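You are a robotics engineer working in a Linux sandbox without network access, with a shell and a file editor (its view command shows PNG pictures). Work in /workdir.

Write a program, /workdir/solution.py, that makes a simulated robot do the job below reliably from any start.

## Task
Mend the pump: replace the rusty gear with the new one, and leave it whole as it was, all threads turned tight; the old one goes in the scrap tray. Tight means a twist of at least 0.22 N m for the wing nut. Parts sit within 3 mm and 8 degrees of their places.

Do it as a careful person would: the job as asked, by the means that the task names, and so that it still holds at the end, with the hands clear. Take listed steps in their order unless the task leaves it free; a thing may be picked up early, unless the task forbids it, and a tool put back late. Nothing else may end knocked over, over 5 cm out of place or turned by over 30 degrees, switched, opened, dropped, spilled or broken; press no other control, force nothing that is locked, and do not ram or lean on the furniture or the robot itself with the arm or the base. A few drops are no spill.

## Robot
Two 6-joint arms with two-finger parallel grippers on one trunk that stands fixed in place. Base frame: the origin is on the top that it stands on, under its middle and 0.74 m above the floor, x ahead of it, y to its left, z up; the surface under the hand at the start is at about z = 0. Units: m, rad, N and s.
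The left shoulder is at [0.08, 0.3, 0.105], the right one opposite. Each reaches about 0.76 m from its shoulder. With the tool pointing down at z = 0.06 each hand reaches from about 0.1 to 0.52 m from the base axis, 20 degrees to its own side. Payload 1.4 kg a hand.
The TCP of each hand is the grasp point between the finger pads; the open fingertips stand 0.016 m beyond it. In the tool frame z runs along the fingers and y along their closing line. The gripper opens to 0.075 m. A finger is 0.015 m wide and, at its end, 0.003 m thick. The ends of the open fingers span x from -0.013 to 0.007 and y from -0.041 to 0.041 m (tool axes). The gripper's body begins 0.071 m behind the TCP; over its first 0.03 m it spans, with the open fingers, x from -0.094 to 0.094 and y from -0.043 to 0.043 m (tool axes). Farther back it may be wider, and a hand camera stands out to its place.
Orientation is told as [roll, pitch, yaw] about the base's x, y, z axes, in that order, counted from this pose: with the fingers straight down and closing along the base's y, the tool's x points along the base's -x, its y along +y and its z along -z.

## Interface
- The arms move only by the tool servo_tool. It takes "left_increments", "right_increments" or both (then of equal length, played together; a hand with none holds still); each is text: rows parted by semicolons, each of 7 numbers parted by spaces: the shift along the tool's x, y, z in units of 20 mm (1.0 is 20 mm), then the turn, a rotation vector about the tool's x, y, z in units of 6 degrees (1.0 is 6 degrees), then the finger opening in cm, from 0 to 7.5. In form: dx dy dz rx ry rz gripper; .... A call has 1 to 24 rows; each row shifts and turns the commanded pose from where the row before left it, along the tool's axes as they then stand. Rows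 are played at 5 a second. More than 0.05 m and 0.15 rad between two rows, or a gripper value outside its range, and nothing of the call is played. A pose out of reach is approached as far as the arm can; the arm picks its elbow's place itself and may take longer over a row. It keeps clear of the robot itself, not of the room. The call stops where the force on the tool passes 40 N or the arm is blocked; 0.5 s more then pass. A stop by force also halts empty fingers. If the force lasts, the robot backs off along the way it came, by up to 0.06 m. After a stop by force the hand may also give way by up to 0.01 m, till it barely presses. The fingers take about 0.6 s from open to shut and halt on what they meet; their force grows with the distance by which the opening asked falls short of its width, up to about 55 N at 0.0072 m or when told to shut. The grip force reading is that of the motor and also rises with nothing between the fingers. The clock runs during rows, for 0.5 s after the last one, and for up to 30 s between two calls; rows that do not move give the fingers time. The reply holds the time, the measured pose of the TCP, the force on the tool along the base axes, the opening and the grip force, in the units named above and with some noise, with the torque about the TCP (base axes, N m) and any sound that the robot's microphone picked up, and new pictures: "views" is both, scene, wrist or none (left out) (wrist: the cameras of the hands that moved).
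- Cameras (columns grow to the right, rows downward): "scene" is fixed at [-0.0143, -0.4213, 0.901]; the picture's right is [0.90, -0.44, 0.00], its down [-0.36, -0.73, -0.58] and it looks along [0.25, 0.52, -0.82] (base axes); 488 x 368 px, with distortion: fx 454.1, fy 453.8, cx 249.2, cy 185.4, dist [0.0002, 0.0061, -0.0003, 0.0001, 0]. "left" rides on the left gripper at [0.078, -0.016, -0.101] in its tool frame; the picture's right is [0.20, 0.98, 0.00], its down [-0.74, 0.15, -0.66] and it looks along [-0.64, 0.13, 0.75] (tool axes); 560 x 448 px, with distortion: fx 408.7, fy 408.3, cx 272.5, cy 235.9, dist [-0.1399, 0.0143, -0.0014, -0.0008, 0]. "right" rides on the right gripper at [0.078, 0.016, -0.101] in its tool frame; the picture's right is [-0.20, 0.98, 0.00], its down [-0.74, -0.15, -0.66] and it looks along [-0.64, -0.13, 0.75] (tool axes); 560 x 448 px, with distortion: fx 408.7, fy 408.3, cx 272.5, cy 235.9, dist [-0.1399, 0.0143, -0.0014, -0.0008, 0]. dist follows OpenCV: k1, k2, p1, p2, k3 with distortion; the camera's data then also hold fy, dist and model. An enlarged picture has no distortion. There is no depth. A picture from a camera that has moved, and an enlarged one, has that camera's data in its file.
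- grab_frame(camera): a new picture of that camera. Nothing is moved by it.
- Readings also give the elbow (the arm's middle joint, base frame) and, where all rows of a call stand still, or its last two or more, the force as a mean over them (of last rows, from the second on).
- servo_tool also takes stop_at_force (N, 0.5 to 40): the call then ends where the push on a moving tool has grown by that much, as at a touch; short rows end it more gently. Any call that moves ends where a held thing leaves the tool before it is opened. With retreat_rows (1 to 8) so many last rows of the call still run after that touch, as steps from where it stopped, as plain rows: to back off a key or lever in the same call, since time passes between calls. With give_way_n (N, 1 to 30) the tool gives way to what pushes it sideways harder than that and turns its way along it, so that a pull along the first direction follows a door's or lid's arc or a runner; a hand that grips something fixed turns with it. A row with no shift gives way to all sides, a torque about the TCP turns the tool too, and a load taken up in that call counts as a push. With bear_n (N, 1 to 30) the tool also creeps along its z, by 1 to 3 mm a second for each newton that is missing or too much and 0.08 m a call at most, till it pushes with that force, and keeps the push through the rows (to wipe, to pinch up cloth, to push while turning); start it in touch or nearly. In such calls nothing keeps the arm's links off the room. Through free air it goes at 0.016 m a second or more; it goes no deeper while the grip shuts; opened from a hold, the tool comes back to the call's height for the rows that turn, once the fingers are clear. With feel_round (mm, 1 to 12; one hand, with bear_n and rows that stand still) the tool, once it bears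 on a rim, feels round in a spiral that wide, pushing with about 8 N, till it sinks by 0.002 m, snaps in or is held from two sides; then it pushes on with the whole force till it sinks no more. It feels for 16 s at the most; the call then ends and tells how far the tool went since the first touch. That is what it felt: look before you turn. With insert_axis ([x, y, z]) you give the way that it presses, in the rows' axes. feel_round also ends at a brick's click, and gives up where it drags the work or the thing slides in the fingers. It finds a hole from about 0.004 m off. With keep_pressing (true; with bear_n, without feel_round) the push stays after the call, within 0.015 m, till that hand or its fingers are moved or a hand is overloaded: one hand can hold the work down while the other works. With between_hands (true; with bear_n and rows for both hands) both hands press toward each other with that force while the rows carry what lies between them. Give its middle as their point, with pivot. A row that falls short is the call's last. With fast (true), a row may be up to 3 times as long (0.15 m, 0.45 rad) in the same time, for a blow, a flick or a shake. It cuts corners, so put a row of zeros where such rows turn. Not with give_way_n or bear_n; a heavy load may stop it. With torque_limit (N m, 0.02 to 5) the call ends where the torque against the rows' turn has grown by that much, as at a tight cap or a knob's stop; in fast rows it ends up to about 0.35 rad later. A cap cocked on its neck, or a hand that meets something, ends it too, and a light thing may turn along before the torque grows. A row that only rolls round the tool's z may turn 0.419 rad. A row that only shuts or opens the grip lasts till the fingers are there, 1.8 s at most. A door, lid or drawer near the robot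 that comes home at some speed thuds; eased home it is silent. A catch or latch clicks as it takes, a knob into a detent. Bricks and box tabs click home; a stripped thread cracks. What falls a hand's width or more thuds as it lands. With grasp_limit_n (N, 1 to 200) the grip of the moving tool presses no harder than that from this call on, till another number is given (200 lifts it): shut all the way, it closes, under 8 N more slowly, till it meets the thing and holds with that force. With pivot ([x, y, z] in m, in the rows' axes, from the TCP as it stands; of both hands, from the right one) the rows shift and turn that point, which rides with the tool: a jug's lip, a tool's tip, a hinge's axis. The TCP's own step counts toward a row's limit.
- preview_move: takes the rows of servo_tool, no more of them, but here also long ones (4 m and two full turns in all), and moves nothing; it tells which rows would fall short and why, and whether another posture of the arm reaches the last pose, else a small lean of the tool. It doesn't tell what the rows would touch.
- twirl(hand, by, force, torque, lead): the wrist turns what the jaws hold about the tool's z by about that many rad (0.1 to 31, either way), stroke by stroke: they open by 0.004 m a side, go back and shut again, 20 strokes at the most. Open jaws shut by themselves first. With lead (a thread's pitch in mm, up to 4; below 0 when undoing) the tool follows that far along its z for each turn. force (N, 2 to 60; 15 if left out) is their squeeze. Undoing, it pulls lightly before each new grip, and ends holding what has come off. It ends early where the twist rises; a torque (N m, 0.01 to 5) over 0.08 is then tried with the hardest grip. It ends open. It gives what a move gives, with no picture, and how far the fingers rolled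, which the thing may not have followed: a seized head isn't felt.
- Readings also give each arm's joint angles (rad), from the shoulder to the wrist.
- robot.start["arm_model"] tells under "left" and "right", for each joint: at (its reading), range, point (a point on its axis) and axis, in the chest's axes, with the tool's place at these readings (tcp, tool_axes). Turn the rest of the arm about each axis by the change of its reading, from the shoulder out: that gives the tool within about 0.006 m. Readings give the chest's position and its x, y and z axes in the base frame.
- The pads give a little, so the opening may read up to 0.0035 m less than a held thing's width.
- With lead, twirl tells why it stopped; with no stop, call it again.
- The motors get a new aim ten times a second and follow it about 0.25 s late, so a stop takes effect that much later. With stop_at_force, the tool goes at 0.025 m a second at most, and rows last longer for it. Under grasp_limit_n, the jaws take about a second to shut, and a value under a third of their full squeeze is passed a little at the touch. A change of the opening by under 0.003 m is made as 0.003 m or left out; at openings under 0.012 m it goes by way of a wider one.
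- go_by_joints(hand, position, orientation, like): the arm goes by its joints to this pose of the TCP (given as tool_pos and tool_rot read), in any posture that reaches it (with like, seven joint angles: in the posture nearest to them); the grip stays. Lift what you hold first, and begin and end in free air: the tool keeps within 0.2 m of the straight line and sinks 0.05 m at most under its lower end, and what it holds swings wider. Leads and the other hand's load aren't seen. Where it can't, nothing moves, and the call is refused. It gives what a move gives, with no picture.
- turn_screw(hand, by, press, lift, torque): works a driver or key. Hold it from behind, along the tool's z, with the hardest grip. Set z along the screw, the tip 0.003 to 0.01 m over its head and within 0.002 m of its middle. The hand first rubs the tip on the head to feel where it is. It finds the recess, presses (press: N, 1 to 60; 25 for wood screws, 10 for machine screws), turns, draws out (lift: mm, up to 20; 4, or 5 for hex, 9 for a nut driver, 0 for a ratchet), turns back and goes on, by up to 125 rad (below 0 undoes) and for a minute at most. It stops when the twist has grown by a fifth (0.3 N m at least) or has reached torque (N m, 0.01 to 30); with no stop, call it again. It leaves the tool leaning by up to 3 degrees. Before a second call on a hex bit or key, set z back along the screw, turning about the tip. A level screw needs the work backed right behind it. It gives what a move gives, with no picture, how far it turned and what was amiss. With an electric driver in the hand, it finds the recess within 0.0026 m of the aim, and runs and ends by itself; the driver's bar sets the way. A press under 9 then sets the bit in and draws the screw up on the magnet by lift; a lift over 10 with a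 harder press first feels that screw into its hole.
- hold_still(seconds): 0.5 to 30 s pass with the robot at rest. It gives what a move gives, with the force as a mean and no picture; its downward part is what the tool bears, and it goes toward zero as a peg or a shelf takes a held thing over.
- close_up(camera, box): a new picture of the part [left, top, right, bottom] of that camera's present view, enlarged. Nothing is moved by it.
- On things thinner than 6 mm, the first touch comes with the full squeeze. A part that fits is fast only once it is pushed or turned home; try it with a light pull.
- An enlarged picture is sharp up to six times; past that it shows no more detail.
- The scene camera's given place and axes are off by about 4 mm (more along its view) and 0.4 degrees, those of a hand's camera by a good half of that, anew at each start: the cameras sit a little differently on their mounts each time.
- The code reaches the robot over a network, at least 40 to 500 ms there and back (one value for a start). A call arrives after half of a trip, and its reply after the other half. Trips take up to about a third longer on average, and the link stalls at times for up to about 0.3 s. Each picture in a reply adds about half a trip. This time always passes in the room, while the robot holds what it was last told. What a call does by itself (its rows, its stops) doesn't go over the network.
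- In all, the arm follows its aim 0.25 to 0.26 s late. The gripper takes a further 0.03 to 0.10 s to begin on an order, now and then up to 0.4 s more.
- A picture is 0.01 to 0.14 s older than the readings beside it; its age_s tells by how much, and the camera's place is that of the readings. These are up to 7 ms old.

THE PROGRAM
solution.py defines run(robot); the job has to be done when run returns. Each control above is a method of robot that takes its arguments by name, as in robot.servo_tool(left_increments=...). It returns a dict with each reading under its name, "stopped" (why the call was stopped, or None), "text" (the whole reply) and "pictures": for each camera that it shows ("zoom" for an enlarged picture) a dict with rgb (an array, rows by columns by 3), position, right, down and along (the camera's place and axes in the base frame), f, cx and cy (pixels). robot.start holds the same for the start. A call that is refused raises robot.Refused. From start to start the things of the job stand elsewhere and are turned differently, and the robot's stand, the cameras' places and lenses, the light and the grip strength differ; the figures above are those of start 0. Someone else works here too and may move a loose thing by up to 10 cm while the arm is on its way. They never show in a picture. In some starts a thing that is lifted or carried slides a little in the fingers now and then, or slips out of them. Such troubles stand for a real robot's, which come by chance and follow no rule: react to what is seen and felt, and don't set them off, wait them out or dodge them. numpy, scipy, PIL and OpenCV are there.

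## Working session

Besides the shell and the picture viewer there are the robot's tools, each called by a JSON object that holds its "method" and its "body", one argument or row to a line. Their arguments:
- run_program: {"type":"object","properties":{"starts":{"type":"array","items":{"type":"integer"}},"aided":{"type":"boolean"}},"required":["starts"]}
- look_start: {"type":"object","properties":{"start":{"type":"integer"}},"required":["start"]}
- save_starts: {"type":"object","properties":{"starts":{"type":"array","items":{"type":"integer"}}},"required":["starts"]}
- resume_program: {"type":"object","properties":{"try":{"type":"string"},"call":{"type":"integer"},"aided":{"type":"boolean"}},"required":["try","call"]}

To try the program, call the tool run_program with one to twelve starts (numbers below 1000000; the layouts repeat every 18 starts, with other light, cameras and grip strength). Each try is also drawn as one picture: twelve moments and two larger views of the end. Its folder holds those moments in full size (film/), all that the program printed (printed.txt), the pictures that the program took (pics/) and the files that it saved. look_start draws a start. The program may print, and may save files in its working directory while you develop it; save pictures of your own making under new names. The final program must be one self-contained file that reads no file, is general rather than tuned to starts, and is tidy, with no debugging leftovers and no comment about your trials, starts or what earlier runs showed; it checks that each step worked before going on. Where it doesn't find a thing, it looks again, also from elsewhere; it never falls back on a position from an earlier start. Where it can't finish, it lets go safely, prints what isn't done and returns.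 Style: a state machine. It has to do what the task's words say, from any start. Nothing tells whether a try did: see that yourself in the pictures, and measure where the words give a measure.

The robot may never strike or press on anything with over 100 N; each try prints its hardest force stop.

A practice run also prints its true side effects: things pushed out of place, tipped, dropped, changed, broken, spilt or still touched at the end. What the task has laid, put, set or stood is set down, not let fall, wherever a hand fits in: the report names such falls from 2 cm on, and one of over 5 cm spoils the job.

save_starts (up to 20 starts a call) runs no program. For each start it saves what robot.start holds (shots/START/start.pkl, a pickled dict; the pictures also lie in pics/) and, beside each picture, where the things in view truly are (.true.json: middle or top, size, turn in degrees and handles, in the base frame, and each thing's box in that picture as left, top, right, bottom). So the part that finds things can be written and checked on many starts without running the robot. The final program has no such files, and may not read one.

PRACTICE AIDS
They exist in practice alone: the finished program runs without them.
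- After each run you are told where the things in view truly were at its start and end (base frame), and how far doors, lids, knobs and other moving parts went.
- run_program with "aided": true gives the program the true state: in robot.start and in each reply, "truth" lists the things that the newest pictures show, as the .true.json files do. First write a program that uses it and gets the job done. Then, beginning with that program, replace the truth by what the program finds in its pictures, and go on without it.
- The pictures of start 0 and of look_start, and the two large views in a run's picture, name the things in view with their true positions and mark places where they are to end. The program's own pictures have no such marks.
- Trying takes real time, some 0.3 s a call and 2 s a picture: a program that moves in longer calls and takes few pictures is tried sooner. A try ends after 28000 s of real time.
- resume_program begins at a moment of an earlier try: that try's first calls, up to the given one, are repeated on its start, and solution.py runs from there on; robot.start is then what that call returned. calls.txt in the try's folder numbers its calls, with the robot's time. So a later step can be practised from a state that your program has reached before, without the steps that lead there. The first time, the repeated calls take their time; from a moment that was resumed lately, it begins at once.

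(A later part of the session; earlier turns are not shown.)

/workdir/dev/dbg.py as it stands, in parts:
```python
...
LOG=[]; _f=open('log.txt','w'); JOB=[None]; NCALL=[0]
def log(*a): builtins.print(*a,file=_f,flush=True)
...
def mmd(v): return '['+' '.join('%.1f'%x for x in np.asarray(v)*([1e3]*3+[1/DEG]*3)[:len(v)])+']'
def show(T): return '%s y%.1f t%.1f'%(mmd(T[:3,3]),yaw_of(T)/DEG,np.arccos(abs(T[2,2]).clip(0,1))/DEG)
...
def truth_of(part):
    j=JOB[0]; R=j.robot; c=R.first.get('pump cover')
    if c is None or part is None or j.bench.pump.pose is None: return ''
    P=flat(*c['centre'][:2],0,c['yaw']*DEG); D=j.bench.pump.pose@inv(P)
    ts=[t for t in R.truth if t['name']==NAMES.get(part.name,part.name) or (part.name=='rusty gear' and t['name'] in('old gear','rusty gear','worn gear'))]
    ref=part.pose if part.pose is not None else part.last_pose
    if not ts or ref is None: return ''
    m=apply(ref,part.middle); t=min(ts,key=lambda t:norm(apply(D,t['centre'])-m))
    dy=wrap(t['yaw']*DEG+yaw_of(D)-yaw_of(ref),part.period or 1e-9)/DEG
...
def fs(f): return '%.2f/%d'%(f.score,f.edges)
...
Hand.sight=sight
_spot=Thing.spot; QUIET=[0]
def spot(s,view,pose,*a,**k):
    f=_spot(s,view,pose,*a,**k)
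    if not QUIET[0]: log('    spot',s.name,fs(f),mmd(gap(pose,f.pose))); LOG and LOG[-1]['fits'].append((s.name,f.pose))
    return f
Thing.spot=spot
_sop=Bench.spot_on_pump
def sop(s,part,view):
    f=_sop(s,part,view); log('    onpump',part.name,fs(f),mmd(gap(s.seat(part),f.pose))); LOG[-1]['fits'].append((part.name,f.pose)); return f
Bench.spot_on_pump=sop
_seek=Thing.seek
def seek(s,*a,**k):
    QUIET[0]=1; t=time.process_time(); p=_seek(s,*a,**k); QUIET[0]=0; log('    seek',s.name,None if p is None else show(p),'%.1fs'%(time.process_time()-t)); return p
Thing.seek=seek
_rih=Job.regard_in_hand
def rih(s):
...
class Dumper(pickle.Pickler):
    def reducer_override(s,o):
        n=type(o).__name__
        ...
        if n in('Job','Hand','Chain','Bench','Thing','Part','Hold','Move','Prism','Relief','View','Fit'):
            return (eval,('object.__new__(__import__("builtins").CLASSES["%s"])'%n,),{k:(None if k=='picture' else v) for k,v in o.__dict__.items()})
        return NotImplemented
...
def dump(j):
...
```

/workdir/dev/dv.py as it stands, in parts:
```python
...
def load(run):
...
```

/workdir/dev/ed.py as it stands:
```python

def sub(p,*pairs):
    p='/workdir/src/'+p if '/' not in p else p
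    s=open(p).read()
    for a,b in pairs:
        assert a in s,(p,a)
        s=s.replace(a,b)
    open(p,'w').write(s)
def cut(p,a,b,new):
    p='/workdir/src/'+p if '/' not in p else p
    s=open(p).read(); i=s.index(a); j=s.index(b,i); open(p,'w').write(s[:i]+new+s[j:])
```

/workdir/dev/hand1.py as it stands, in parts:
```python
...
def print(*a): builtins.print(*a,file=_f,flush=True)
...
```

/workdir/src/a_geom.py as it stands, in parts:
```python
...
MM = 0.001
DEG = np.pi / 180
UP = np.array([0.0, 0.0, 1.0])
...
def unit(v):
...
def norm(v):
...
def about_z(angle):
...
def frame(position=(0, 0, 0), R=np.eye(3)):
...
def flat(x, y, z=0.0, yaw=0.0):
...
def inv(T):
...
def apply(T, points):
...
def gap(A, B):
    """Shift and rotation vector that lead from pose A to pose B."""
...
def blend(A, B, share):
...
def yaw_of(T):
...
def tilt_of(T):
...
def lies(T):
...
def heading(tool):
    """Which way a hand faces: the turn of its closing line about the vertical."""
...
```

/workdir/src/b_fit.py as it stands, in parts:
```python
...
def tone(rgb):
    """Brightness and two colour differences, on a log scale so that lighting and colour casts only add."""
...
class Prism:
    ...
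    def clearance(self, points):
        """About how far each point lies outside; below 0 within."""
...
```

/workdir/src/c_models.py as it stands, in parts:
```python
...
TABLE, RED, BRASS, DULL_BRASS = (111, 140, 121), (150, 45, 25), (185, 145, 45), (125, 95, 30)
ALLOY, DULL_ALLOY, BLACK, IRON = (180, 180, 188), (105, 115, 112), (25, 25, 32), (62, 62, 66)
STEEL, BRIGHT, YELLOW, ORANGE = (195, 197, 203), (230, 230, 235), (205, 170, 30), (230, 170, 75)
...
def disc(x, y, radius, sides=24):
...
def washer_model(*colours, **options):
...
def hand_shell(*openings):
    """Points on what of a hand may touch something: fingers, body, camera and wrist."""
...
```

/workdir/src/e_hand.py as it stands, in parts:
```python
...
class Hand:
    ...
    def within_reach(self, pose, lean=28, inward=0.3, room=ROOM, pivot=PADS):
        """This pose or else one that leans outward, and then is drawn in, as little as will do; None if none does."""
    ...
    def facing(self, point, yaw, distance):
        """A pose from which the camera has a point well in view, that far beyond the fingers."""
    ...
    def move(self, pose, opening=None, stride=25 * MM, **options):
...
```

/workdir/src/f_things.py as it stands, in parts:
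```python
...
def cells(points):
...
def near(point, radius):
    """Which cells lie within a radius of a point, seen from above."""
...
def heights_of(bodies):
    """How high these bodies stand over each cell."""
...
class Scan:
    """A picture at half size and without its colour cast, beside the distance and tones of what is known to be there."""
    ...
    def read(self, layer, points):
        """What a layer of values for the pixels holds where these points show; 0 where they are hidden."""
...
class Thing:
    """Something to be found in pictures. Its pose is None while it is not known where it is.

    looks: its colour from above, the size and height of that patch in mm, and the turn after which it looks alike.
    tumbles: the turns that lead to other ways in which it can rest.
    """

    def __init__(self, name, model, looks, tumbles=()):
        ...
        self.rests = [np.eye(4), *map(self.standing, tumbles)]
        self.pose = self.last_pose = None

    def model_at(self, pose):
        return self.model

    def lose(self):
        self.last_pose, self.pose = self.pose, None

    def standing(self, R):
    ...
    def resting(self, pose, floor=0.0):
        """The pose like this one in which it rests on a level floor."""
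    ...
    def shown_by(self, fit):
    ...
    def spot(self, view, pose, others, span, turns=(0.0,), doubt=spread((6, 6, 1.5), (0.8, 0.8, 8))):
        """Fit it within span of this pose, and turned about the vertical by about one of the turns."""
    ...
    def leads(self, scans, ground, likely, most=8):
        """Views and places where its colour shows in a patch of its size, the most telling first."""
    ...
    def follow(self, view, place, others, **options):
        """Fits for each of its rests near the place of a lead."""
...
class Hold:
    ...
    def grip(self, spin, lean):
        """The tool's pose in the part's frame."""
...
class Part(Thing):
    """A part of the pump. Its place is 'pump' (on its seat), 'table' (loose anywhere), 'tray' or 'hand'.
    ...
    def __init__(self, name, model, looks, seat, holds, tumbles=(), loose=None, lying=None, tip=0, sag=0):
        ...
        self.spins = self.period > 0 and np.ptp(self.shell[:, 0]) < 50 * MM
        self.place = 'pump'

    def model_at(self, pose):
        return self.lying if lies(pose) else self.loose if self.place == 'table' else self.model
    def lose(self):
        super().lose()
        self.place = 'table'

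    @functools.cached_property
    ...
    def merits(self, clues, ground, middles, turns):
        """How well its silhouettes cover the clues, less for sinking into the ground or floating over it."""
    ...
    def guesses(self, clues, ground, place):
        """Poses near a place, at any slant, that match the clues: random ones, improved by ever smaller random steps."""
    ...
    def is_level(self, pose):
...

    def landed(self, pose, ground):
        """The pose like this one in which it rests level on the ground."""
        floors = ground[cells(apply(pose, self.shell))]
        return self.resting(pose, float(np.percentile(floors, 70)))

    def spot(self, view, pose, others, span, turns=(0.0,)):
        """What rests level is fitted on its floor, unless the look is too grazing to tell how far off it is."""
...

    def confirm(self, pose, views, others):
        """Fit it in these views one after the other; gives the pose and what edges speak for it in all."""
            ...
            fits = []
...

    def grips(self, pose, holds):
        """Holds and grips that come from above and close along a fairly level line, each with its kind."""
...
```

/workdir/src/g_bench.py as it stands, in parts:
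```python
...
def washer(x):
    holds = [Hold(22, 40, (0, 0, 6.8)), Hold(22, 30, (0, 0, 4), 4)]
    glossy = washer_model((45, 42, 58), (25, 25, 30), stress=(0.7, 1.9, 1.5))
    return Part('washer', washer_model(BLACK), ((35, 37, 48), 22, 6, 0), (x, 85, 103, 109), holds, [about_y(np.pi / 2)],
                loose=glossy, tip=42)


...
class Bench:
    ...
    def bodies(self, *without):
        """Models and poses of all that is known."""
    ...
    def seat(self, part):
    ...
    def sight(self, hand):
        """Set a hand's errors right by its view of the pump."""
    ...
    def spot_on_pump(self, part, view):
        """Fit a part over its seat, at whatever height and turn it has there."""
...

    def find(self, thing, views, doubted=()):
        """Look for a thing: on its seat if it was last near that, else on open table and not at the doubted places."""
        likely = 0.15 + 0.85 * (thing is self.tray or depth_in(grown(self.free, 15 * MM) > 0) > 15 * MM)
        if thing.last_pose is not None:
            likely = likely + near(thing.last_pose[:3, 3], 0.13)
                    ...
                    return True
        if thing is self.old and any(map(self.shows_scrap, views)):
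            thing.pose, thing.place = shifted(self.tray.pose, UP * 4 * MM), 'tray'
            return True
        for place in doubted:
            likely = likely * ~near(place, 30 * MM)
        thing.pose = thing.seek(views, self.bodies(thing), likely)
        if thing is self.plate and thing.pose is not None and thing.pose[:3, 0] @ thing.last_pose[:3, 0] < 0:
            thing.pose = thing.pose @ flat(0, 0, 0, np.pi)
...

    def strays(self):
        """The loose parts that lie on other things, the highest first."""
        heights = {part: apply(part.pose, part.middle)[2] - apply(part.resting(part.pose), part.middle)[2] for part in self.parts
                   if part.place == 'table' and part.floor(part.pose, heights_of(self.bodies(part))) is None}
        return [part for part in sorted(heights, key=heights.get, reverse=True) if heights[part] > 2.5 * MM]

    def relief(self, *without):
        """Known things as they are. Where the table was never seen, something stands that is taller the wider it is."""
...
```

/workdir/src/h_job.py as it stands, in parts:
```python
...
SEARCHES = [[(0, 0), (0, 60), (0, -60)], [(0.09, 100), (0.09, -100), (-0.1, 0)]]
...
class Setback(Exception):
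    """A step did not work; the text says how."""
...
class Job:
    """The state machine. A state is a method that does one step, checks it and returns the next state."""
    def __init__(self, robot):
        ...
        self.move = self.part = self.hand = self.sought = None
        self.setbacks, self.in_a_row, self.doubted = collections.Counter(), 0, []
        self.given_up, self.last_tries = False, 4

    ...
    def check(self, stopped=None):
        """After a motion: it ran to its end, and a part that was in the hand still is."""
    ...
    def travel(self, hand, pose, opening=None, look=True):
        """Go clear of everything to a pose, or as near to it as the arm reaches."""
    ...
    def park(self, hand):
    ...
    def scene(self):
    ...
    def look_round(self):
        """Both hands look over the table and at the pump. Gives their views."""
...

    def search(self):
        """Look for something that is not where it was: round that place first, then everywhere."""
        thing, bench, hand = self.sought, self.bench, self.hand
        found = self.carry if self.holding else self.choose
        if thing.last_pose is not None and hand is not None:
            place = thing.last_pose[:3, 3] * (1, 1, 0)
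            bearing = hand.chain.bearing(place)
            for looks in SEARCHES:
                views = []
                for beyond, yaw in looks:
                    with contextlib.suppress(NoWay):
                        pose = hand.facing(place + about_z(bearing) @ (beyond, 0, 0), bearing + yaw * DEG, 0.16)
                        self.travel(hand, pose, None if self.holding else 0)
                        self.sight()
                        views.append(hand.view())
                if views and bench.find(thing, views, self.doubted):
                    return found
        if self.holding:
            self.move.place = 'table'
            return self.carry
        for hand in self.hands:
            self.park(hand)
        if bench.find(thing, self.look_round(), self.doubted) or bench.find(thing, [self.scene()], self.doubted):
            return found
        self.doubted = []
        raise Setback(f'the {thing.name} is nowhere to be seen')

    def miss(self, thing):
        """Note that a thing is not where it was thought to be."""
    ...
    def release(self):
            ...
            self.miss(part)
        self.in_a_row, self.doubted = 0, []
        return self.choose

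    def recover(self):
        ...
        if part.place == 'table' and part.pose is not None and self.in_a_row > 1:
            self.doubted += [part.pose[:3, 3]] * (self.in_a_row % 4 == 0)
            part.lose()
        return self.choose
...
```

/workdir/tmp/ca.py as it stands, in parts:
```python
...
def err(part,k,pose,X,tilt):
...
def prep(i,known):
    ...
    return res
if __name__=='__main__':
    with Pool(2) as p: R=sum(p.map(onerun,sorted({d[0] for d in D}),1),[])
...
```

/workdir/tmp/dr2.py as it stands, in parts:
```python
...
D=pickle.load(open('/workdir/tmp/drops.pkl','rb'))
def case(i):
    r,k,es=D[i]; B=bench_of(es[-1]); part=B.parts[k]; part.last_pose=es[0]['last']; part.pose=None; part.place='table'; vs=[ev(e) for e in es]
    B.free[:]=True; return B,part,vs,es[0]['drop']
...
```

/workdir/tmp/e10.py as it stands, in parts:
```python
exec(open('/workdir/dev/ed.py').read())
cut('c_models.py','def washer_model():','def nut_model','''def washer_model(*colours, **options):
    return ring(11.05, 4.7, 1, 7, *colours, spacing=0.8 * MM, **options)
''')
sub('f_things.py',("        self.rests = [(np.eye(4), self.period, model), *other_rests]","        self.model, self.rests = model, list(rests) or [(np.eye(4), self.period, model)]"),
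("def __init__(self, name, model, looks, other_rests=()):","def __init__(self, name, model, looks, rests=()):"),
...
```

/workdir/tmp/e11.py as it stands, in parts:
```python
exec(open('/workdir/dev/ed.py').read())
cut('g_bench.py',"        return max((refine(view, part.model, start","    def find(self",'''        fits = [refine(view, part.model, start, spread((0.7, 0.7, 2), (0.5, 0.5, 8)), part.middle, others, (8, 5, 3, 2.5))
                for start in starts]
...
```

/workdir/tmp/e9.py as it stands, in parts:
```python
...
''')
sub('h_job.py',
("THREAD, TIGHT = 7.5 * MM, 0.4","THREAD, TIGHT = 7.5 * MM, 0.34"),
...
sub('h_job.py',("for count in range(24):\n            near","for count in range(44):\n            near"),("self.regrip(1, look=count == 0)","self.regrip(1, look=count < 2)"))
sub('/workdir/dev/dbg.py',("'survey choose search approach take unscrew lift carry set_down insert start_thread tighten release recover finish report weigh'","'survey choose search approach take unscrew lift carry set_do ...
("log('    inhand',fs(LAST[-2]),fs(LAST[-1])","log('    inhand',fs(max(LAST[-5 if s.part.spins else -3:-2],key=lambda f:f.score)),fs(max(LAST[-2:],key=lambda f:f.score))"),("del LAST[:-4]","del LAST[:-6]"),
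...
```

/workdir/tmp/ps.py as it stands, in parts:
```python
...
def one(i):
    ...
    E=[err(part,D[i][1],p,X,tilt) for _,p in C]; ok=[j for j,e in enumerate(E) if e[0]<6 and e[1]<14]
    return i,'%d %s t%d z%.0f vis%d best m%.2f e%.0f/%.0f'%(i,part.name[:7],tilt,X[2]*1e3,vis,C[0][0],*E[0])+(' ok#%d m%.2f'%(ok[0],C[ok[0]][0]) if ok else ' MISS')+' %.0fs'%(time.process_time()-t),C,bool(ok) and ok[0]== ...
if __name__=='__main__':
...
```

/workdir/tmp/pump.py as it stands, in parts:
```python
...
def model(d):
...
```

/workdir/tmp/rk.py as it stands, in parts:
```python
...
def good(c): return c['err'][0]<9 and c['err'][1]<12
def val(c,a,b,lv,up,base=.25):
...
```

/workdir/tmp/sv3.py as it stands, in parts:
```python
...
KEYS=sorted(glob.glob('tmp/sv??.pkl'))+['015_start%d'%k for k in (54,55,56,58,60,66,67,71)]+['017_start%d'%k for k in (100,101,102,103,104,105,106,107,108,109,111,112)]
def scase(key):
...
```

View /workdir/tmp/a.png

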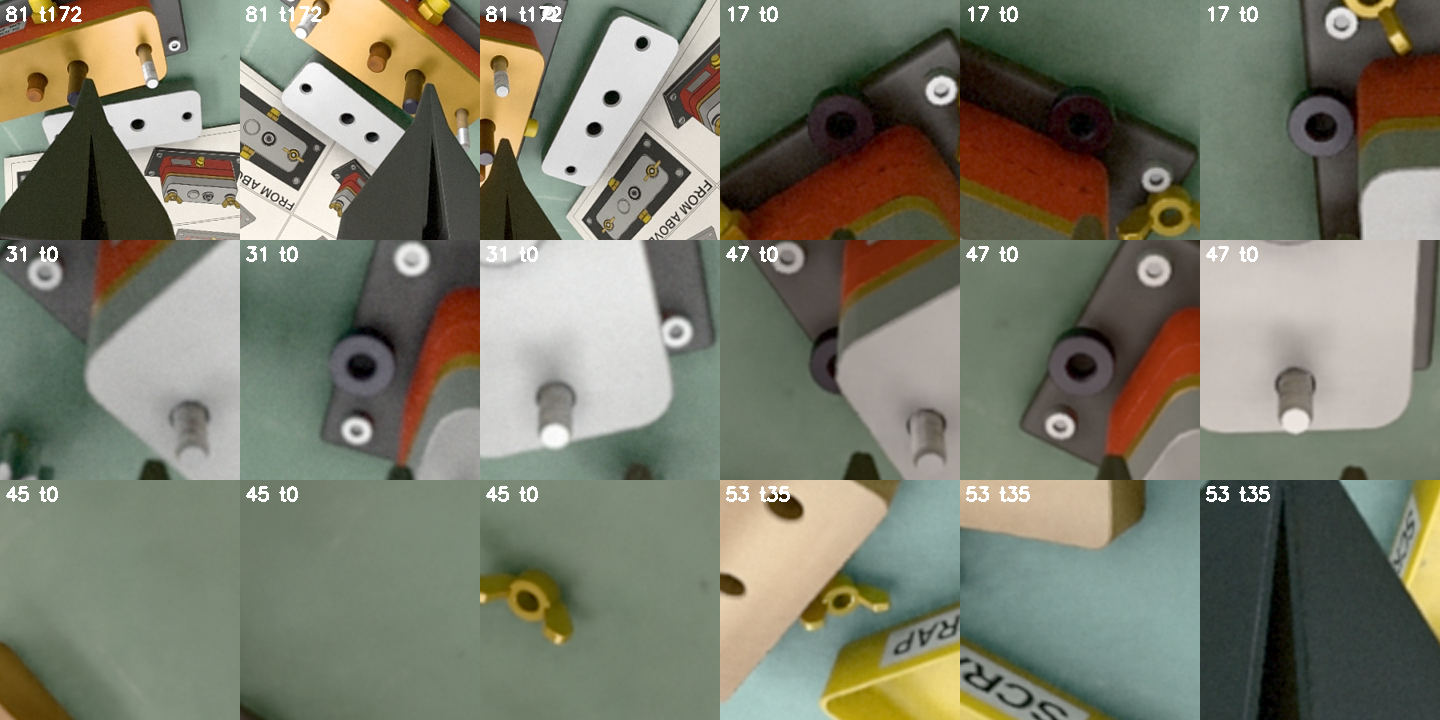

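```bash
cd /workdir && export OMP_NUM_THREADS=1 && cat > tmp/z2.py <<'EOF'
exec(open("/workdir/tmp/dr2.py").read().rsplit("if __name__",1)[0])
R=pickle.load(open('tmp/ca.pkl','rb')); F=[];W=[]
def rgb(t): return np.round(np.exp(np.array(t)@np.linalg.inv(np.array([[0.33, 0.9, 0.4], [0.34, -0.9, 0.4], [0.33, 0.0, -0.8]])))-25)
for r in R:
    if r['k'] not in(4,5): continue
    B,part,vs,(X,tilt,yaw)=case(r['i'])
    for v in vs:
        s=Scan(v,B.bodies(part)); m=(np.abs(s.known-tone(IRON)).sum(-1)<1e-3)&(s.distance>0); m=cv2.erode(m.astype(np.uint8),np.ones((3,3)))>0
        if m.sum()>100: F.append(np.percentile(s.tones[m],[15,50,85],axis=0))
        ok=[c for c in r['C'] if c['err'][0]<5 and c['err'][1]<3 and c['level']]
        if ok and tilt in(0,180):
            p=max(ok,key=lambda c:sum((a-.25)*n for a,n in c['fits']))['pose']; pts=apply(p,np.c_[disc(0,0,8),np.full(24,.007)]); vis=s.read(np.ones(s.distance.shape),pts)>0
            if vis.sum()>8: t=np.median([s.read(s.tones[...,k],pts)[vis] for k in range(3)],1); W.append(np.r_[X[2],t])
F=np.array(F); print('foot',F.mean(0),F[:,1].std(0),rgb(F[:,1].mean(0)),tone(IRON))
W=np.array(W)
for lo,hi in((0,.008),(.008,.03),(.03,1)):
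    w=W[(W[:,0]>lo)&(W[:,0]<hi),1:]; print(len(w),w.mean(0),w.std(0),rgb(w.mean(0)))
print(tone((45,42,58)),tone((35,37,48)))
EOF
python3 tmp/z2.py
```

```text
foot [[ 4.0983 -0.0153 -0.0005]
 [ 4.36    0.0006  0.0161]
 [ 4.569   0.0261  0.0412]] [0.1505 0.0235 0.028 ] [54. 54. 52.] [ 4.4807  0.     -0.036 ]
10 [ 4.5825 -0.009  -0.0713] [0.15   0.0134 0.0139] [69. 70. 79.]
3 [ 4.5771  0.012  -0.0683] [0.132  0.0101 0.0026] [70. 69. 78.]
29 [ 4.2988 -0.0008 -0.0943] [0.3426 0.037  0.0428] [46. 46. 55.]
[ 4.2898  0.0394 -0.1538] [ 4.1702 -0.0295 -0.1438]
```

```bash
cd /workdir && export OMP_NUM_THREADS=1 && python3 - <<'EOF'
exec(open('dev/ed.py').read())
cut('f_things.py','    def confirm(self, pose, views, others):','    def grips(self','''    def confirm(self, pose, scans, others):
        """Fit it by turns in the views that show this pose best; gives the pose and how much their edges speak for it."""
        points = apply(pose, self.shell)
        worth = {scan.view: scan.read(scan.distance > 0, points).mean() / norm(scan.view.pose[:3, 3] - points[0]) ** 2 for scan in scans}
        views, fits = [view for view in sorted(worth, key=worth.get)[-4:] if worth[view]], []
        for view in views * 2:
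            fits.append(self.spot(view, pose, others, 4 * MM))
            pose = blend(pose, fits[-1].pose, min(fits[-1].edges / 120, 1) * (fits[-1].score > 0.2))
        return pose, sum((fit.score - (0.24 if self.is_level(pose) else 0.32)) * fit.edges for fit in fits[len(views):])

    def seek(self, views, others, likely=1.0):
        """Its pose as these views show it, or None: the one that edges and colours speak for most, less its failures."""
        scans, ground = [Scan(view, others) for view in views], heights_of(others)
        clues, places, tried, best, most = [(scan, scan.clues(self.colour)) for scan in scans], [], [], None, 45

        def merit(pose):
            return self.merits(clues, ground, apply(pose, [self.middle]), pose[None, :3, :3])[0]

        for view, place in self.leads(scans, ground, likely, 14):
            if most > 250 or len(places) > 5 or any(norm(place - other) < 0.25 * self.size for other in places):
                continue
            places.append(place)
            slanting = self.guesses(clues, ground, place)
            level = [fit.pose for fit in self.follow(view, place, others) if fit.score > 0.22] + slanting
            for start in [self.landed(pose, ground) for pose in level] + slanting:
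                if merit(start) > -0.5 and not any(self.apart(start, other) < 3 * MM for other in tried):
                    tried.append(start)
                    pose, evidence = self.confirm(start, scans, others)
                    evidence += 80 * merit(pose) - 80 * sum(self.apart(pose, other) < 10 * MM for other in self.failures)
                    if evidence > most:
                        best, most = pose, evidence
        return best

    def apart(self, pose, other):
        """How far it lies in one pose from where it would in another, whatever its turn about a round axis."""
        corners = self.middle + np.vstack([np.eye(3), -np.eye(3)]) * np.ptp(self.shell, axis=0) / 2 * (not self.round, not self.round, 1)
        return cdist(apply(pose, corners), apply(other, corners)).min(1).max() + 0.1 * self.size * (pose[:3, 2] @ other[:3, 2] < 0)

''')
sub('f_things.py',("""        self.place = 'pump'

    def model_at""","""        self.place, self.failures = 'pump', []

    def model_at"""),("""    def landed(self, pose, ground):
        \"\"\"The pose like this one in which it rests level on the ground.\"\"\"
        floors = ground[cells(apply(pose, self.shell))]
        return self.resting(pose, float(np.percentile(floors, 70)))
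""","""    def landed(self, pose, ground):
        \"\"\"The pose like this one in which it rests level on the ground.\"\"\"
        return self.resting(pose, float(np.percentile(ground[cells(apply(pose, self.shell))], 70, method='nearest')))
"""))
sub('c_models.py',("(62, 62, 66)","(54, 54, 53)"))
sub('g_bench.py',("washer_model((45, 42, 58), (25, 25, 30)","washer_model((62, 62, 74), (25, 25, 30)"),("((35, 37, 48), 22, 6, 0)","((46, 46, 57), 22, 6, 0)"),
("""    def find(self, thing, views, doubted=()):
        \"\"\"Look for a thing: on its seat if it was last near that, else on open table and not at the doubted places.\"\"\"""","""    def find(self, thing, views):
        \"\"\"Look for a thing: on its seat if it was last near that, else first where it was and on open table.\"\"\""""),
("""        for place in doubted:
            likely = likely * ~near(place, 30 * MM)
""",""))
EOF
cat > tmp/dr3.py <<'EOF'
exec(open("/workdir/tmp/ca.py").read().rsplit("if __name__",1)[0])
K={r['i']:r for r in pickle.load(open('tmp/ca.pkl','rb'))}
def one(i):
    B,part,vs,(X,tilt,yaw)=prep(i,K[i]['known']); t=time.process_time(); ok=B.find(part,vs); t=time.process_time()-t
    s='%d %s t%d z%.0f '%(i,part.name[:7],tilt,X[2]*1e3)
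    if not ok: return i,s+'NONE',None,False,t
    e=err(part,D[i][1],part.pose,X,tilt); return i,s+'e%.0f/%.0f %s'%(*e,part.place[0]),part.pose,e[0]<9 and e[1]<12,t
if __name__=='__main__':
    ids=[i for i in K if len(sys.argv)<2 or str(D[i][1]) in sys.argv[1]]
    with Pool(2) as p: R=p.map(one,ids,1)
    if len(sys.argv)<2: pickle.dump(R,open('/workdir/tmp/dr3.pkl','wb'))
    print('good',sum(x[3] for x in R),'of',len(R),'time',np.mean([x[4] for x in R]),max(x[4] for x in R))
    for x in sorted(R,key=lambda x:D[x[0]][1]):
        if not x[3]: print(x[1])
EOF
time python3 tmp/dr3.py 45
```

```text
good 19 of 21 time 13.319539756428572 21.079155866000008
3 washer t0 z89 e2/38 t
17 washer t0 z14 e175/90 t
real	2m34.066s
user	4m38.591s
sys	0m5.288s
```

```bash
cd /workdir && export OMP_NUM_THREADS=1 && python3 - <<'EOF'
exec(open('dev/ed.py').read())
sub('f_things.py',("""        super().lose()
        self.place = 'table'
""","""        self.failures.append(self.pose)
        self.place = 'table'
        super().lose()
"""))
cut('g_bench.py','    def strays(self):','    def relief(','''    def strays(self):
        """The loose parts that lie or lean on other things, the highest first."""
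        heights = {part: apply(part.pose, part.middle)[2] - apply(part.resting(part.pose), part.middle)[2]
                   for part in self.parts if part.place == 'table'}
        return [part for part in sorted(heights, key=heights.get, reverse=True) if heights[part] > 3 * MM]

''')
sub('h_job.py',("""        self.setbacks, self.in_a_row, self.doubted = collections.Counter(), 0, []
""","""        self.setbacks, self.in_a_row = collections.Counter(), 0
"""),("""        self.in_a_row, self.doubted = 0, []
""","""        self.in_a_row, part.failures = 0, []
"""),("""            self.doubted += [part.pose[:3, 3]] * (self.in_a_row % 4 == 0)
""",""))
cut('h_job.py','    def search(self):','    def miss(self','''    def search(self):
        """Look for something that is not where it was: round that place first, then everywhere."""
        thing, bench, hand, views = self.sought, self.bench, self.hand, []
        found = self.carry if self.holding else self.choose
        if thing.last_pose is not None and hand is not None:
            place = np.r_[thing.last_pose[:2, 3], 35 * MM]
            bearing = hand.chain.bearing(place)
            for looks in SEARCHES:
                for beyond, yaw in looks:
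                    with contextlib.suppress(NoWay):
                        pose = hand.facing(place + about_z(bearing) @ (beyond, 0, 0), bearing + yaw * DEG, 0.145)
                        self.travel(hand, pose, None if self.holding else 0)
                        self.sight()
                        views.append(hand.view())
                if views and bench.find(thing, views):
                    return found
        if self.holding:
            self.move.place = 'table'
            return self.carry
        for hand in self.hands:
            self.park(hand)
        if bench.find(thing, self.look_round()) or bench.find(thing, [self.scene()]):
            return found
        thing.failures = []
        raise Setback(f'the {thing.name} is nowhere to be seen')

''')
sub('f_things.py',("""        self.pose = self.last_pose = None

    def model_at(self, pose):
        return self.model

    def lose(self):
        self.last_pose, self.pose = self.pose, None
""","""        self.pose, self.last_pose, self.failures = None, None, []

    def model_at(self, pose):
        return self.model

    def lose(self):
        self.failures.append(self.pose)
        self.last_pose, self.pose = self.pose, None
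"""),("""        self.failures.append(self.pose)
        self.place = 'table'
        super().lose()
""","""        super().lose()
        self.place = 'table'
"""),("self.place, self.failures = 'pump', []","self.place = 'pump'"))
sub('/workdir/dev/dbg.py',("""_spot=Thing.spot; QUIET=[0]
def spot(s,view,pose,*a,**k):
    f=_spot(s,view,pose,*a,**k)
    if not QUIET[0]: log('    spot',s.name,fs(f),mmd(gap(pose,f.pose))); LOG and LOG[-1]['fits'].append((s.name,f.pose))
    return f
Thing.spot=spot
""","""QUIET=[0]
def wrapspot(_spot):
    def spot(s,view,pose,*a,**k):
        QUIET[0]+=1; f=_spot(s,view,pose,*a,**k); QUIET[0]-=1
        if not QUIET[0]: log('    spot',s.name,fs(f),mmd(gap(pose,f.pose))); LOG and LOG[-1]['fits'].append((s.name,f.pose))
        return f
    return spot
Thing.spot=wrapspot(Thing.spot); Part.spot=wrapspot(Part.spot)
"""),("""_seek=Thing.seek
def seek(s,*a,**k):
    QUIET[0]=1; t=time.process_time(); p=_seek(s,*a,**k); QUIET[0]=0; log('    seek',s.name,None if p is None else show(p),'%.1fs'%(time.process_time()-t)); return p
Thing.seek=seek
""","""def wrapseek(_seek):
    def seek(s,*a,**k):
        QUIET[0]=1; t=time.process_time(); p=_seek(s,*a,**k); QUIET[0]=0; log('    seek',s.name,None if p is None else show(p)+' T%.0f'%(tilt_of(p)/DEG),'%.1fs'%(time.process_time()-t)); return p
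    return seek
Thing.seek=wrapseek(Thing.seek); Part.seek=wrapseek(Part.seek)
"""),("(None if k=='picture' else v) for k,v in o.__dict__.items()","(None if k=='picture' else v) for k,v in o.__dict__.items() if k!='silhouettes'"))
EOF
./dev/mk.sh; time python3 tmp/sv3.py | tr '\n' '|'
```

```text
Still running in the background as job /tmp/bash_jobs.1000/47bba11312ad (pid 8316).
```

```bash
cd /workdir && cat > dev/lab2.py <<'EOF'

RNG=[None]; DROPPED=set(); P_DROP=0.22; ONLY=None
def lab_carry(s):
    part,move,hand,B=s.part,s.move,s.hand,s.bench
    if RNG[0] is None: RNG[0]=np.random.default_rng(int(abs(s.robot.start['left_force'][0])*1e3+abs(s.robot.start['right_force'][1])*1e5+abs(s.robot.start['left_tool_pos'][2])*1e7))
    rng=RNG[0]; key=(part,move.place); small=part in B.nuts+B.washers
    if key in DROPPED or lies(part.pose) or move.hold is not part.holds[0] or s.in_a_row or part.failures: return _carry(s)
    DROPPED.add(key)
    if rng.uniform()>P_DROP*(0.7 if small else 1.3): return _carry(s)
    for k in range(30):
        a=rng.uniform(0,2*np.pi); d=rng.uniform(6,60) if small else rng.uniform(10,70)
        off=about_z(a)@(d*MM,0,0)
        if off@unit(B.pump.pose[:3,3]*(1,1,0))>0.4*d*MM: continue
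        P=frame(B.seat(part)[:3,3]*(1,1,0)+off+UP*(rng.uniform(112,128)*MM if part not in (B.old,B.new) else rng.uniform(70,100)*MM),about_z(rng.uniform(-20,20)*DEG)@(part.pose if part.round or small else B.pump.pose)[:3,:3])
        if small or part is B.new: P=frame(P[:3,3],about_z(hand.chain.bearing(P[:3,3])-heading(P@move.grip))@P[:3,:3])
        if hand.within_reach(P@move.grip,8,0) is not None and B.relief().clearance(np.vstack([apply(P,part.shell),apply(P@move.grip,hand_shell(move.hold.opening))]))>=4*MM: break
    else: return _carry(s)
    s.travel(hand,P@move.grip); log('DROP',part.name,mmd(apply(inv(B.pump.pose),P[:3,3])))
    hand.grip(move.hold.thickness+10*MM,3); hand.grip(move.hold.shut,3)
    s.check(); return s.carry
_carry=Job.carry
Job.carry=lab_carry
EOF
cat dev/lg.py
```

```text
import sys,re,glob
# lg.py RUN [start-regex] [nlines] [v] : compact log; without v, plain moves are dropped
d=sorted(glob.glob('/workdir/runs/'+sys.argv[1]))[-1]
L=open(d+'/log.txt').read().split('\n')
pat=sys.argv[2] if len(sys.argv)>2 else '.'; n=int(sys.argv[3]) if len(sys.argv)>3 else 60; v=len(sys.argv)>4
i=next((i for i,l in enumerate(L) if re.search(pat,l)),len(L)); out=[]
for l in L[i:]:
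    l=re.sub(r'(-?\d+)\.0\b',r'\1',l); l=re.sub(r"[{}':]|False|True ",'',l); l=re.sub(' +',' ',l).replace('TRUE-est','E').replace('-0 ','0 ').replace('-0]','0]').rstrip()
    if l.startswith(' #'):
        if v: out.append(l)
        elif not re.search(r'w[\d.]+/\d+( fast( True)?| stop [\d.]+( @\d+ force)?| torq [\d.]+)*$',l): out.append(l)
    elif l.startswith(' ') and out: out[-1]+=' |'+l[1:]
    else: out.append(l)
print('\n'.join(x[:330] for x in out[:n]))
```

```bash
sleep 100; cat /tmp/bash_jobs.1000/47bba11312ad/std*
```

```text
(no output)
```

```bash
cat /tmp/bash_jobs.1000/47bba11312ad/std*
```

```text
real	20m52.380s
user	39m28.517s
sys	0m32.647s
v36.pkl tray 8 gear 2 t0 85s|v38.pkl tray 4 gear 2 t90 27s|v39.pkl tray 9 gear 0 t0 84s|v41.pkl tray 13 gear 1 t0 90s|v42.pkl tray 3 gear 1 t0 72s|v44.pkl tray 4 gear 1 t0 77s|v45.pkl tray 3 gear NONE 55s|v48.pkl tray 5 gear 3 t0 79s|v49.pkl tray 3 gear 1 t0 83s|v50.pkl tray 4 gear 1 t0 75s|v51.pkl tray 4 gear 0 t0 88s|v53.pkl tray 6 gear NONE 81s|start54 tray 9 gear NONE 81s|start55 tray 13 gear 0 t0 79s|start56 tray 3 gear 3 t90 92s|start58 tray 16 gear NONE 70s|start60 tray 5 gear 2 t0 72s|start66 tray 16 gear NONE 68s|start67 tray 5 gear NONE 77s|start71 tray 4 gear NONE 59s|tart100 tray 5 gear NONE 81s|tart101 tray 21 gear NONE 52s|tart102 tray 16 gear NONE 55s|tart103 tray 16 gear 0 t0 64s|tart104 tray 4 gear 0 t0 78s|tart105 tray 9 gear NONE 60s|tart106 tray 26 gear NONE 62s|tart107 tray 4 gear NONE 67s|tart108 tray 9 gear NONE 93s|tart109 tray 1 gear 1 t0 75s|tart111 tray 4 gear NONE 72s|tart112 tray 3 gear NONE 66s|
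```

```bash
cd /workdir && export OMP_NUM_THREADS=1 && python3 - <<'EOF'
exec(open('dev/ed.py').read())
sub('f_things.py',("""            return self.merits(clues, ground, apply(pose, [self.middle]), pose[None, :3, :3])[0]
""","""            mirrors = self.model_at(pose)[0].mirrors
            return max(self.merits(clues, ground, apply(pose, [self.middle]), pose[None, :3, :3])[0], 0 if mirrors else -np.inf)
"""))
EOF
cat > tmp/sv4.py <<'EOF'
exec(open("/workdir/tmp/sv3.py").read().rsplit("if __name__",1)[0])
import cProfile,pstats
TR=[]; _c=Part.confirm
def confirm(s,pose,scans,others):
    p,e=_c(s,pose,scans,others); cl=[(sc,sc.clues(s.colour)) for sc in scans] if e>0 else None
    if e>0: TR.append((p,e,s.merits(cl,heights_of(others),apply(p,[s.middle]),p[None,:3,:3])[0]))
    return p,e
Part.confirm=confirm
def one(key):
    B,views,true,tray=scase(key); B.find(B.tray,views); th=B.new; TR.clear(); t=time.process_time(); ok=B.find(th,views)
    def er(p): return norm(apply(p,th.middle)[:2]-true)*1e3
    TR.sort(key=lambda x:-x[1]-80*max(x[2],-9 if lies(x[0]) else 0))
    def d(x): return 'e%.0f t%.0f ev%.0f m%.1f'%(er(x[0]),tilt_of(x[0])/DEG,x[1],x[2])
    return key[-7:]+' %s %.0fs: '%('%.0f'%er(th.pose) if ok else 'NONE',time.process_time()-t)+' | '.join([d(x) for x in TR if er(x[0])<10][:2]+['F '+d(x) for x in TR if er(x[0])>10][:2])
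if __name__=='__main__':
    with Pool(2) as p:
        for x in p.imap(one,[k for k in KEYS if any(a in k[-7:] for a in sys.argv[1:])]): print(x,flush=True)
EOF
time python3 tmp/sv4.py v45 t54 t66 t71 101 105 106 108
```

```text
v45.pkl 1 53s: e1 t0 ev106 m-1.2 | e1 t0 ev102 m-0.7
start54 NONE 81s: 
start66 NONE 62s: 
start71 1 62s: e1 t0 ev150 m-1.2
tart101 1 60s: e1 t0 ev65 m-1.0 | e1 t0 ev64 m-1.0 | F e479 t61 ev26 m0.1 | F e480 t90 ev22 m0.0
tart105 NONE 70s: 
tart106 NONE 61s: 
tart108 NONE 95s: 
real	5m58.241s
user	10m1.627s
sys	0m18.584s
```

```bash
cd /workdir && export OMP_NUM_THREADS=1 && python3 - <<'EOF'
exec(open('dev/ed.py').read())
sub('f_things.py',("""        self.pose, self.last_pose, self.failures = None, None, []
""","""        self.pose, self.failures = None, []
"""),("""        self.last_pose, self.pose = self.pose, None
""","""        self.pose = None
"""),("""    tumbles: the turns that lead to other ways in which it can rest.
""","""    tumbles: the turns that lead to other ways in which it can rest.
    failures: the poses at which it was lost or missed since it was last put down.
"""),
("""        return pose, sum((fit.score - (0.24 if self.is_level(pose) else 0.32)) * fit.edges for fit in fits[len(views):])
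""","""        chance = 0.24 if self.is_level(pose) else 0.32
        return pose, sum(max(fit.score - chance, -0.15) * fit.edges for fit in fits[len(views):])
"""),
("""                        best, most = pose, evidence
        return best
""","""                        best, most = pose, evidence
        if best is None and self.model[0].mirrors and len(self.failures) < 3:
            return super().seek(views, others, likely)
        return best
"""))
cut('g_bench.py','        if thing.last_pose is not None:','        if thing is self.old and any','''        likely = likely + np.any([near(pose[:3, 3], 0.13) for pose in thing.failures], 0)
        if thing is not self.tray and any(norm((pose - self.seat(thing))[:2, 3]) < 50 * MM for pose in thing.failures):
            fit = max((self.spot_on_pump(thing, view) for view in views), key=lambda fit: fit.evidence)
            if thing.shown_by(fit):
                thing.pose, thing.place = flat(*self.seat(thing)[:2, 3], fit.pose[2, 3], yaw_of(fit.pose)), 'pump'
                return True
''')
sub('g_bench.py',("thing.last_pose[:3, 0]","thing.failures[0][:3, 0]"))
cut('h_job.py',"        if thing.last_pose is not None and hand is not None:","        if self.holding:\n            self.move.place = 'table'",'''        places = [np.r_[pose[:2, 3], 35 * MM] for pose in thing.failures[::-max(len(thing.failures) - 1, 1)]]
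        for place, looks in itertools.product(places[:1] + [other for other in places[1:] if norm(other - places[0]) > 0.06], SEARCHES):
            bearing = hand.chain.bearing(place)
            for beyond, yaw in looks:
                with contextlib.suppress(NoWay):
                    pose = hand.facing(place + about_z(bearing) @ (beyond, 0, 0), bearing + yaw * DEG, 0.145)
                    self.travel(hand, pose, None if self.holding else 0)
                    self.sight()
                    views.append(hand.view())
            if views and bench.find(thing, views):
                return found
''')
sub('h_job.py',("        thing.failures = []\n","        del thing.failures[1:]\n"))
sub('/workdir/dev/dbg.py',("ref=part.pose if part.pose is not None else part.last_pose","ref=part.pose if part.pose is not None else (part.failures or [None])[-1]"))
sub('/workdir/tmp/dr2.py',("part.last_pose=es[0]['last']","part.failures=[es[0]['last']]"))
EOF
grep -n last_pose src/*.py; ./dev/mk.sh dev/lab2.py
```

```text
(no output)
```

{"method": "run_program", "body": {
  "starts": [133],
  "aided": true
}}

```text
start 133: the program ran to its end; ended at 1814 s after 376 calls; force stops 0; side effects: gp idler on the floor; picture: runs/019_start133/film.png
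truly, at the start (base frame, m): drive gear middle [0.34, 0.135, 0.058], turned -90.0 degrees; new gear middle [0.163, 0.101, 0.033], turned -170.0 degrees; wear plate middle [0.34, 0.12, 0.059], turned -90.0 degrees; pump cover middle [0.34, 0.12, 0.077], turned -90.0 degrees; thick washer middle [0.34, 0.182, 0.089], turned -90.0 degrees; thick washer middle [0.34, 0.058, 0.089], turned -90.0 degrees; wing nut middle [0.34, 0.182, 0.104], turned -90.0 degrees; wing nut middle [0.34, 0.058, 0.104], turned -90.0 degrees; scrap top [0.458, -0.167, 0.004], turned -67.0 degrees; scrap tray middle [0.458, -0.167, 0.018], turned -67.0 degrees; pump leaflet middle [0.54, 0.162, 0.133], turned -87.0 degrees; gear block middle [0.26, -0.145, 0.013], turned -90.0 degrees; wiper roll middle [0.64, 0.62, 0.095], turned -90.0 degrees
truly, at the end (base frame, m): drive gear middle [0.34, 0.135, 0.058], turned -90.0 degrees; wear plate middle [0.148, -0.019, 0.004], turned -76.0 degrees; pump cover middle [0.284, 0.323, 0.014], turned 6.0 degrees; thick washer middle [0.226, 0.143, 0.004], turned -155.0 degrees; thick washer middle [0.249, 0.082, 0.004], turned 155.0 degrees; wing nut middle [0.324, 0.263, 0.01], turned 9.0 degrees; wing nut middle [0.247, 0.022, 0.01], turned -75.0 degrees; rusty gear middle [0.458, -0.168, 0.037], turned -144.0 degrees; scrap top [0.46, -0.166, 0.004], turned -67.0 degrees; gear block middle [0.26, -0.145, 0.013], turned -90.0 degrees; scrap tray middle [0.46, -0.166, 0.018], turned -67.0 degrees; pump leaflet middle [0.54, 0.162, 0.133], turned -87.0 degrees
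new gear: it slipped out of the fingers
new gear: no hand can move it
new gear: no hand can move it
new gear: the new gear is nowhere to be seen
new gear: the new gear is nowhere to be seen
new gear: the new gear is nowhere to be seen
new gear: no hand can move it
new gear: no hand can move it
new gear: the new gear is nowhere to be seen
new gear: no hand can move it
Not done: new gear to the pump, wear plate to the pump, cover to the pump, washer to the pump, washer to the pump, wing nut to the pump, wing nut to the pump
```

```bash
cd /workdir && python3 dev/lg.py 019_start133 DROP 24 | cut -c1-260; grep -c . runs/019_start133/log.txt; tail -1 runs/019_start133/log.txt
```

```text
DROP new gear [6.2 -41 99.1]
 #212 l t616 n3 [290.6 111.7 164.3] y-39 t2 lag[-2.1 -0.5 1.9] F[-2.4 1.9 -2.3] Tz0.05 w5.9/5 heard thud, thud
WEIGH new gear pump E[-758.1 -183.8 -805.8] dy-14 tilt120/7 it slipped out of the fingers
RECOVER new gear pump E[-758.1 -183.8 -805.8] dy-14 tilt120/7
CHOOSE new gear pump E[-948.7 -261.3 -855.8] dy-8 tilt90/7
SEARCH new gear pump E[-948.7 -261.3 -855.8] dy-8 tilt90/7 |sight 0.62/700 [0 0.2 0.2 -0.1 0.2 0.1] |sight 0.63/700 [-0.5 -0.1 0.3 -0.1 0.1 -0.2] |sight 0.57/700 [-0.1 -0.2 -0.9 -0.1 -0.2 0.3] |onpump new gear 0.13/53 [-0.1 -0.1 15.1 0 0 11.7] |onpump new gear
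CHOOSE new gear pump E[-956.1 -237.8 -752.1] dy-16 tilt90/61
WEIGH new gear E[-956.1 -237.8 -752.1] dy-16 tilt90/61 no hand can move it
RECOVER new gear E[-956.1 -237.8 -752.1] dy-16 tilt90/61
CHOOSE new gear E[-956.1 -237.8 -752.1] dy-16 tilt90/61
SEARCH new gear E[-956.1 -237.8 -752.1] dy-16 tilt90/61 |sight 0.62/700 [-0.3 -0.5 0.5 -0.1 0.2 -0.3] |sight 0.63/700 [0.1 -0.2 0.6 0 0 -0.1] |sight 0.55/700 [0.1 -0.4 -0.9 0 -0.3 0.2] |onpump new gear 0.04/89 [-0.1 -0.1 13.9 0 0 10.5] |onpump new gear 0.13/23
CHOOSE new gear E[-951.5 -234.8 -752.4] dy-16 tilt90/61
WEIGH new gear E[-951.5 -234.8 -752.4] dy-16 tilt90/61 no hand can move it
RECOVER new gear E[-951.5 -234.8 -752.4] dy-16 tilt90/61
CHOOSE new gear E[-951.5 -234.8 -752.4] dy-16 tilt90/61
SEARCH new gear E[-951.5 -234.8 -752.4] dy-16 tilt90/61 |sight 0.61/700 [0.6 0.7 0.1 0.1 0.2 0.1] |sight 0.62/700 [-0.4 -0.2 0 0 0.1 -0.2] |sight 0.49/564 [0.6 -0.1 -0.8 0.2 0.2 0] |onpump new gear 0.07/248 [-0.1 0.2 4.1 0 0 8.9] |onpump new gear 0.14/89 [0 0 
WEIGH new gear the new gear is nowhere to be seen
RECOVER new gear
CHOOSE new gear
SEARCH new gear |sight 0.62/700 [0.2 0.1 0.4 -0.1 0.1 0] |sight 0.63/700 [0 0.2 0 0 0 -0.1] |sight 0.57/700 [-0.1 -0.3 -0.9 0 -0.2 0.3] |onpump new gear 0.14/54 [0 -0.1 15.3 0 0 10.5] |onpump new gear 0.10/214 [-0.1 0.2 15.8 0 0 12.3] |onpump new gear 0.00/197
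WEIGH new gear the new gear is nowhere to be seen
RECOVER new gear
CHOOSE new gear
SEARCH new gear |sight 0.62/700 [0 0.5 0.1 0.1 0.2 0.1] |sight 0.63/700 [0 -0.5 0.3 -0.1 0 -0.2] |sight 0.56/700 [0.2 0.2 -1 0 -0.3 0.3] |onpump new gear 0.11/57 [-0.1 -0.1 15.9 0 0 11.6] |onpump new gear 0.11/219 [-0.1 0.2 15.9 0 0 12.8] |onpump new gear -0.0
774
cpu 1465.173507564
```

```bash
cd /workdir && grep -n "seek" runs/019_start133/log.txt | cut -c1-100; ls -la --time-style=full-iso runs/019_start133 | head; ls -la --time-style=full-iso solution.py; cat runs/019_start133/calls.txt | tail -2 | cut -c1-200
```

```text
2:    seek pump [334.5 117.6 -0.4] y-90.4 t0.2 T0 6.7s
41:    seek scrap tray [451.5 -173.2 -1.3] y110.4 t1.2 T1 6.3s
42:    seek new gear [156.7 99.3 0.0] y-26.4 t0.0 T0 61.5s
342:    seek new gear [308.3 113.4 14.4] y-72.7 t61.0 T61 28.3s
343:    seek new gear [308.3 113.4 14.4] y-72.7 t61.0 T61 61.8s
358:    seek new gear None 23.9s
359:    seek new gear None 56.2s
372:    seek new gear [305.4 56.4 14.6] y143.9 t61.0 T61 31.4s
373:    seek new gear [305.4 56.4 14.6] y143.9 t61.0 T61 82.2s
388:    seek new gear None 39.2s
401:    seek new gear None 49.8s
453:    seek new gear None 48.3s
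455:    seek new gear None 26.3s
469:    seek new gear None 14.7s
470:    seek new gear None 41.8s
483:    seek new gear None 33.1s
484:    seek new gear None 82.0s
536:    seek new gear None 16.9s
537:    seek new gear None 55.6s
539:    seek new gear None 9.8s
540:    seek new gear None 38.3s
554:    seek new gear None 15.1s
555:    seek new gear None 54.9s
568:    seek new gear None 26.2s
569:    seek new gear None 52.3s
621:    seek new gear None 29.0s
622:    seek new gear None 95.0s
624:    seek new gear None 11.7s
625:    seek new gear None 38.9s
639:    seek new gear [333.5 134.8 24.0] y-90.3 t0.0 T0 44.9s
654:    seek new gear [298.0 57.6 40.2] y-127.4 t66.0 T114 23.1s
655:    seek new gear [298.0 57.6 40.2] y-127.4 t66.0 T114 70.0s
670:    seek new gear None 30.9s
683:    seek new gear None 50.6s
735:    seek new gear None 57.5s
737:    seek new gear None 18.6s
751:    seek new gear None 26.4s
752:    seek new gear None 65.8s
765:    seek new gear [305.2 56.0 14.6] y143.8 t60.9 T61 30.3s
766:    seek new gear [305.2 56.0 14.6] y143.8 t60.9 T61 78.6s
total 60620
drwxr-xr-x  4 agent agent     4096 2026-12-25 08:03:37.632321703 +0000 .
drwxr-xr-x 75 agent agent     4096 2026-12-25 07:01:25.428489312 +0000 ..
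-rw-r--r--  1 agent agent     8626 1970-01-01 00:00:00.000000000 +0000 calls.txt
drwxr-xr-x  2 agent agent     4096 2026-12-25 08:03:37.532321707 +0000 film
-rw-r--r--  1 agent agent  1373684 1970-01-01 00:00:00.000000000 +0000 film.png
-rw-r--r--  1 agent agent   299391 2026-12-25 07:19:19.220441089 +0000 job212.pkl.gz
-rw-r--r--  1 agent agent   299085 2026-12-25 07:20:42.972437328 +0000 job217.pkl.gz
-rw-r--r--  1 agent agent   299207 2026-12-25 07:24:23.868427407 +0000 job225.pkl.gz
-rw-r--r--  1 agent agent   299050 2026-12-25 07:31:09.648409184 +0000 job259.pkl.gz
-rw-r--r-- 1 agent agent 116800 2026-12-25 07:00:34.276491609 +0000 solution.py
375 1780.2 s servo_tool
376 1813.8 s servo_tool
```

```bash
cd /workdir && cat > tmp/rk2.py <<'EOF'
exec(open('tmp/rk.py').read().split("print('recall'")[0])
p=(80,.15,.08,0,.32)
for name,f in dict(all=lambda c:1,nof=lambda c:c['kind']!='f',f0=lambda c:c['kind']!='f' or c['rest']==0,lead0=lambda c:c['lead']<1,lead1=lambda c:c['lead']<2,lead2=lambda c:c['lead']<3,m0=lambda c:c['m0']>0,m1=lambda c:c['m0']>-.2).items():
    bad=[r['i'] for r in R if not good(max([c for c in r['C'] if f(c)] or r['C'][-1:],key=lambda c:val(c,*p)))]
    print(name,len(bad),bad,np.mean([sum(map(f,r['C'])) for r in R]))
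EOF
python3 tmp/rk2.py
```

```text
all 6 [1, 17, 31, 45, 53, 81] 37.31707317073171
nof 6 [1, 17, 31, 45, 53, 81] 32.01219512195122
f0 6 [1, 17, 31, 45, 53, 81] 33.670731707317074
lead0 11 [1, 7, 17, 27, 30, 31, 45, 53, 81, 83, 85] 11.341463414634147
lead1 9 [1, 7, 17, 30, 31, 45, 53, 81, 83] 20.609756097560975
lead2 6 [1, 17, 31, 45, 53, 81] 29.78048780487805
m0 8 [1, 17, 31, 44, 45, 47, 53, 81] 28.5
m1 7 [1, 17, 31, 44, 45, 53, 81] 33.40243902439025
```

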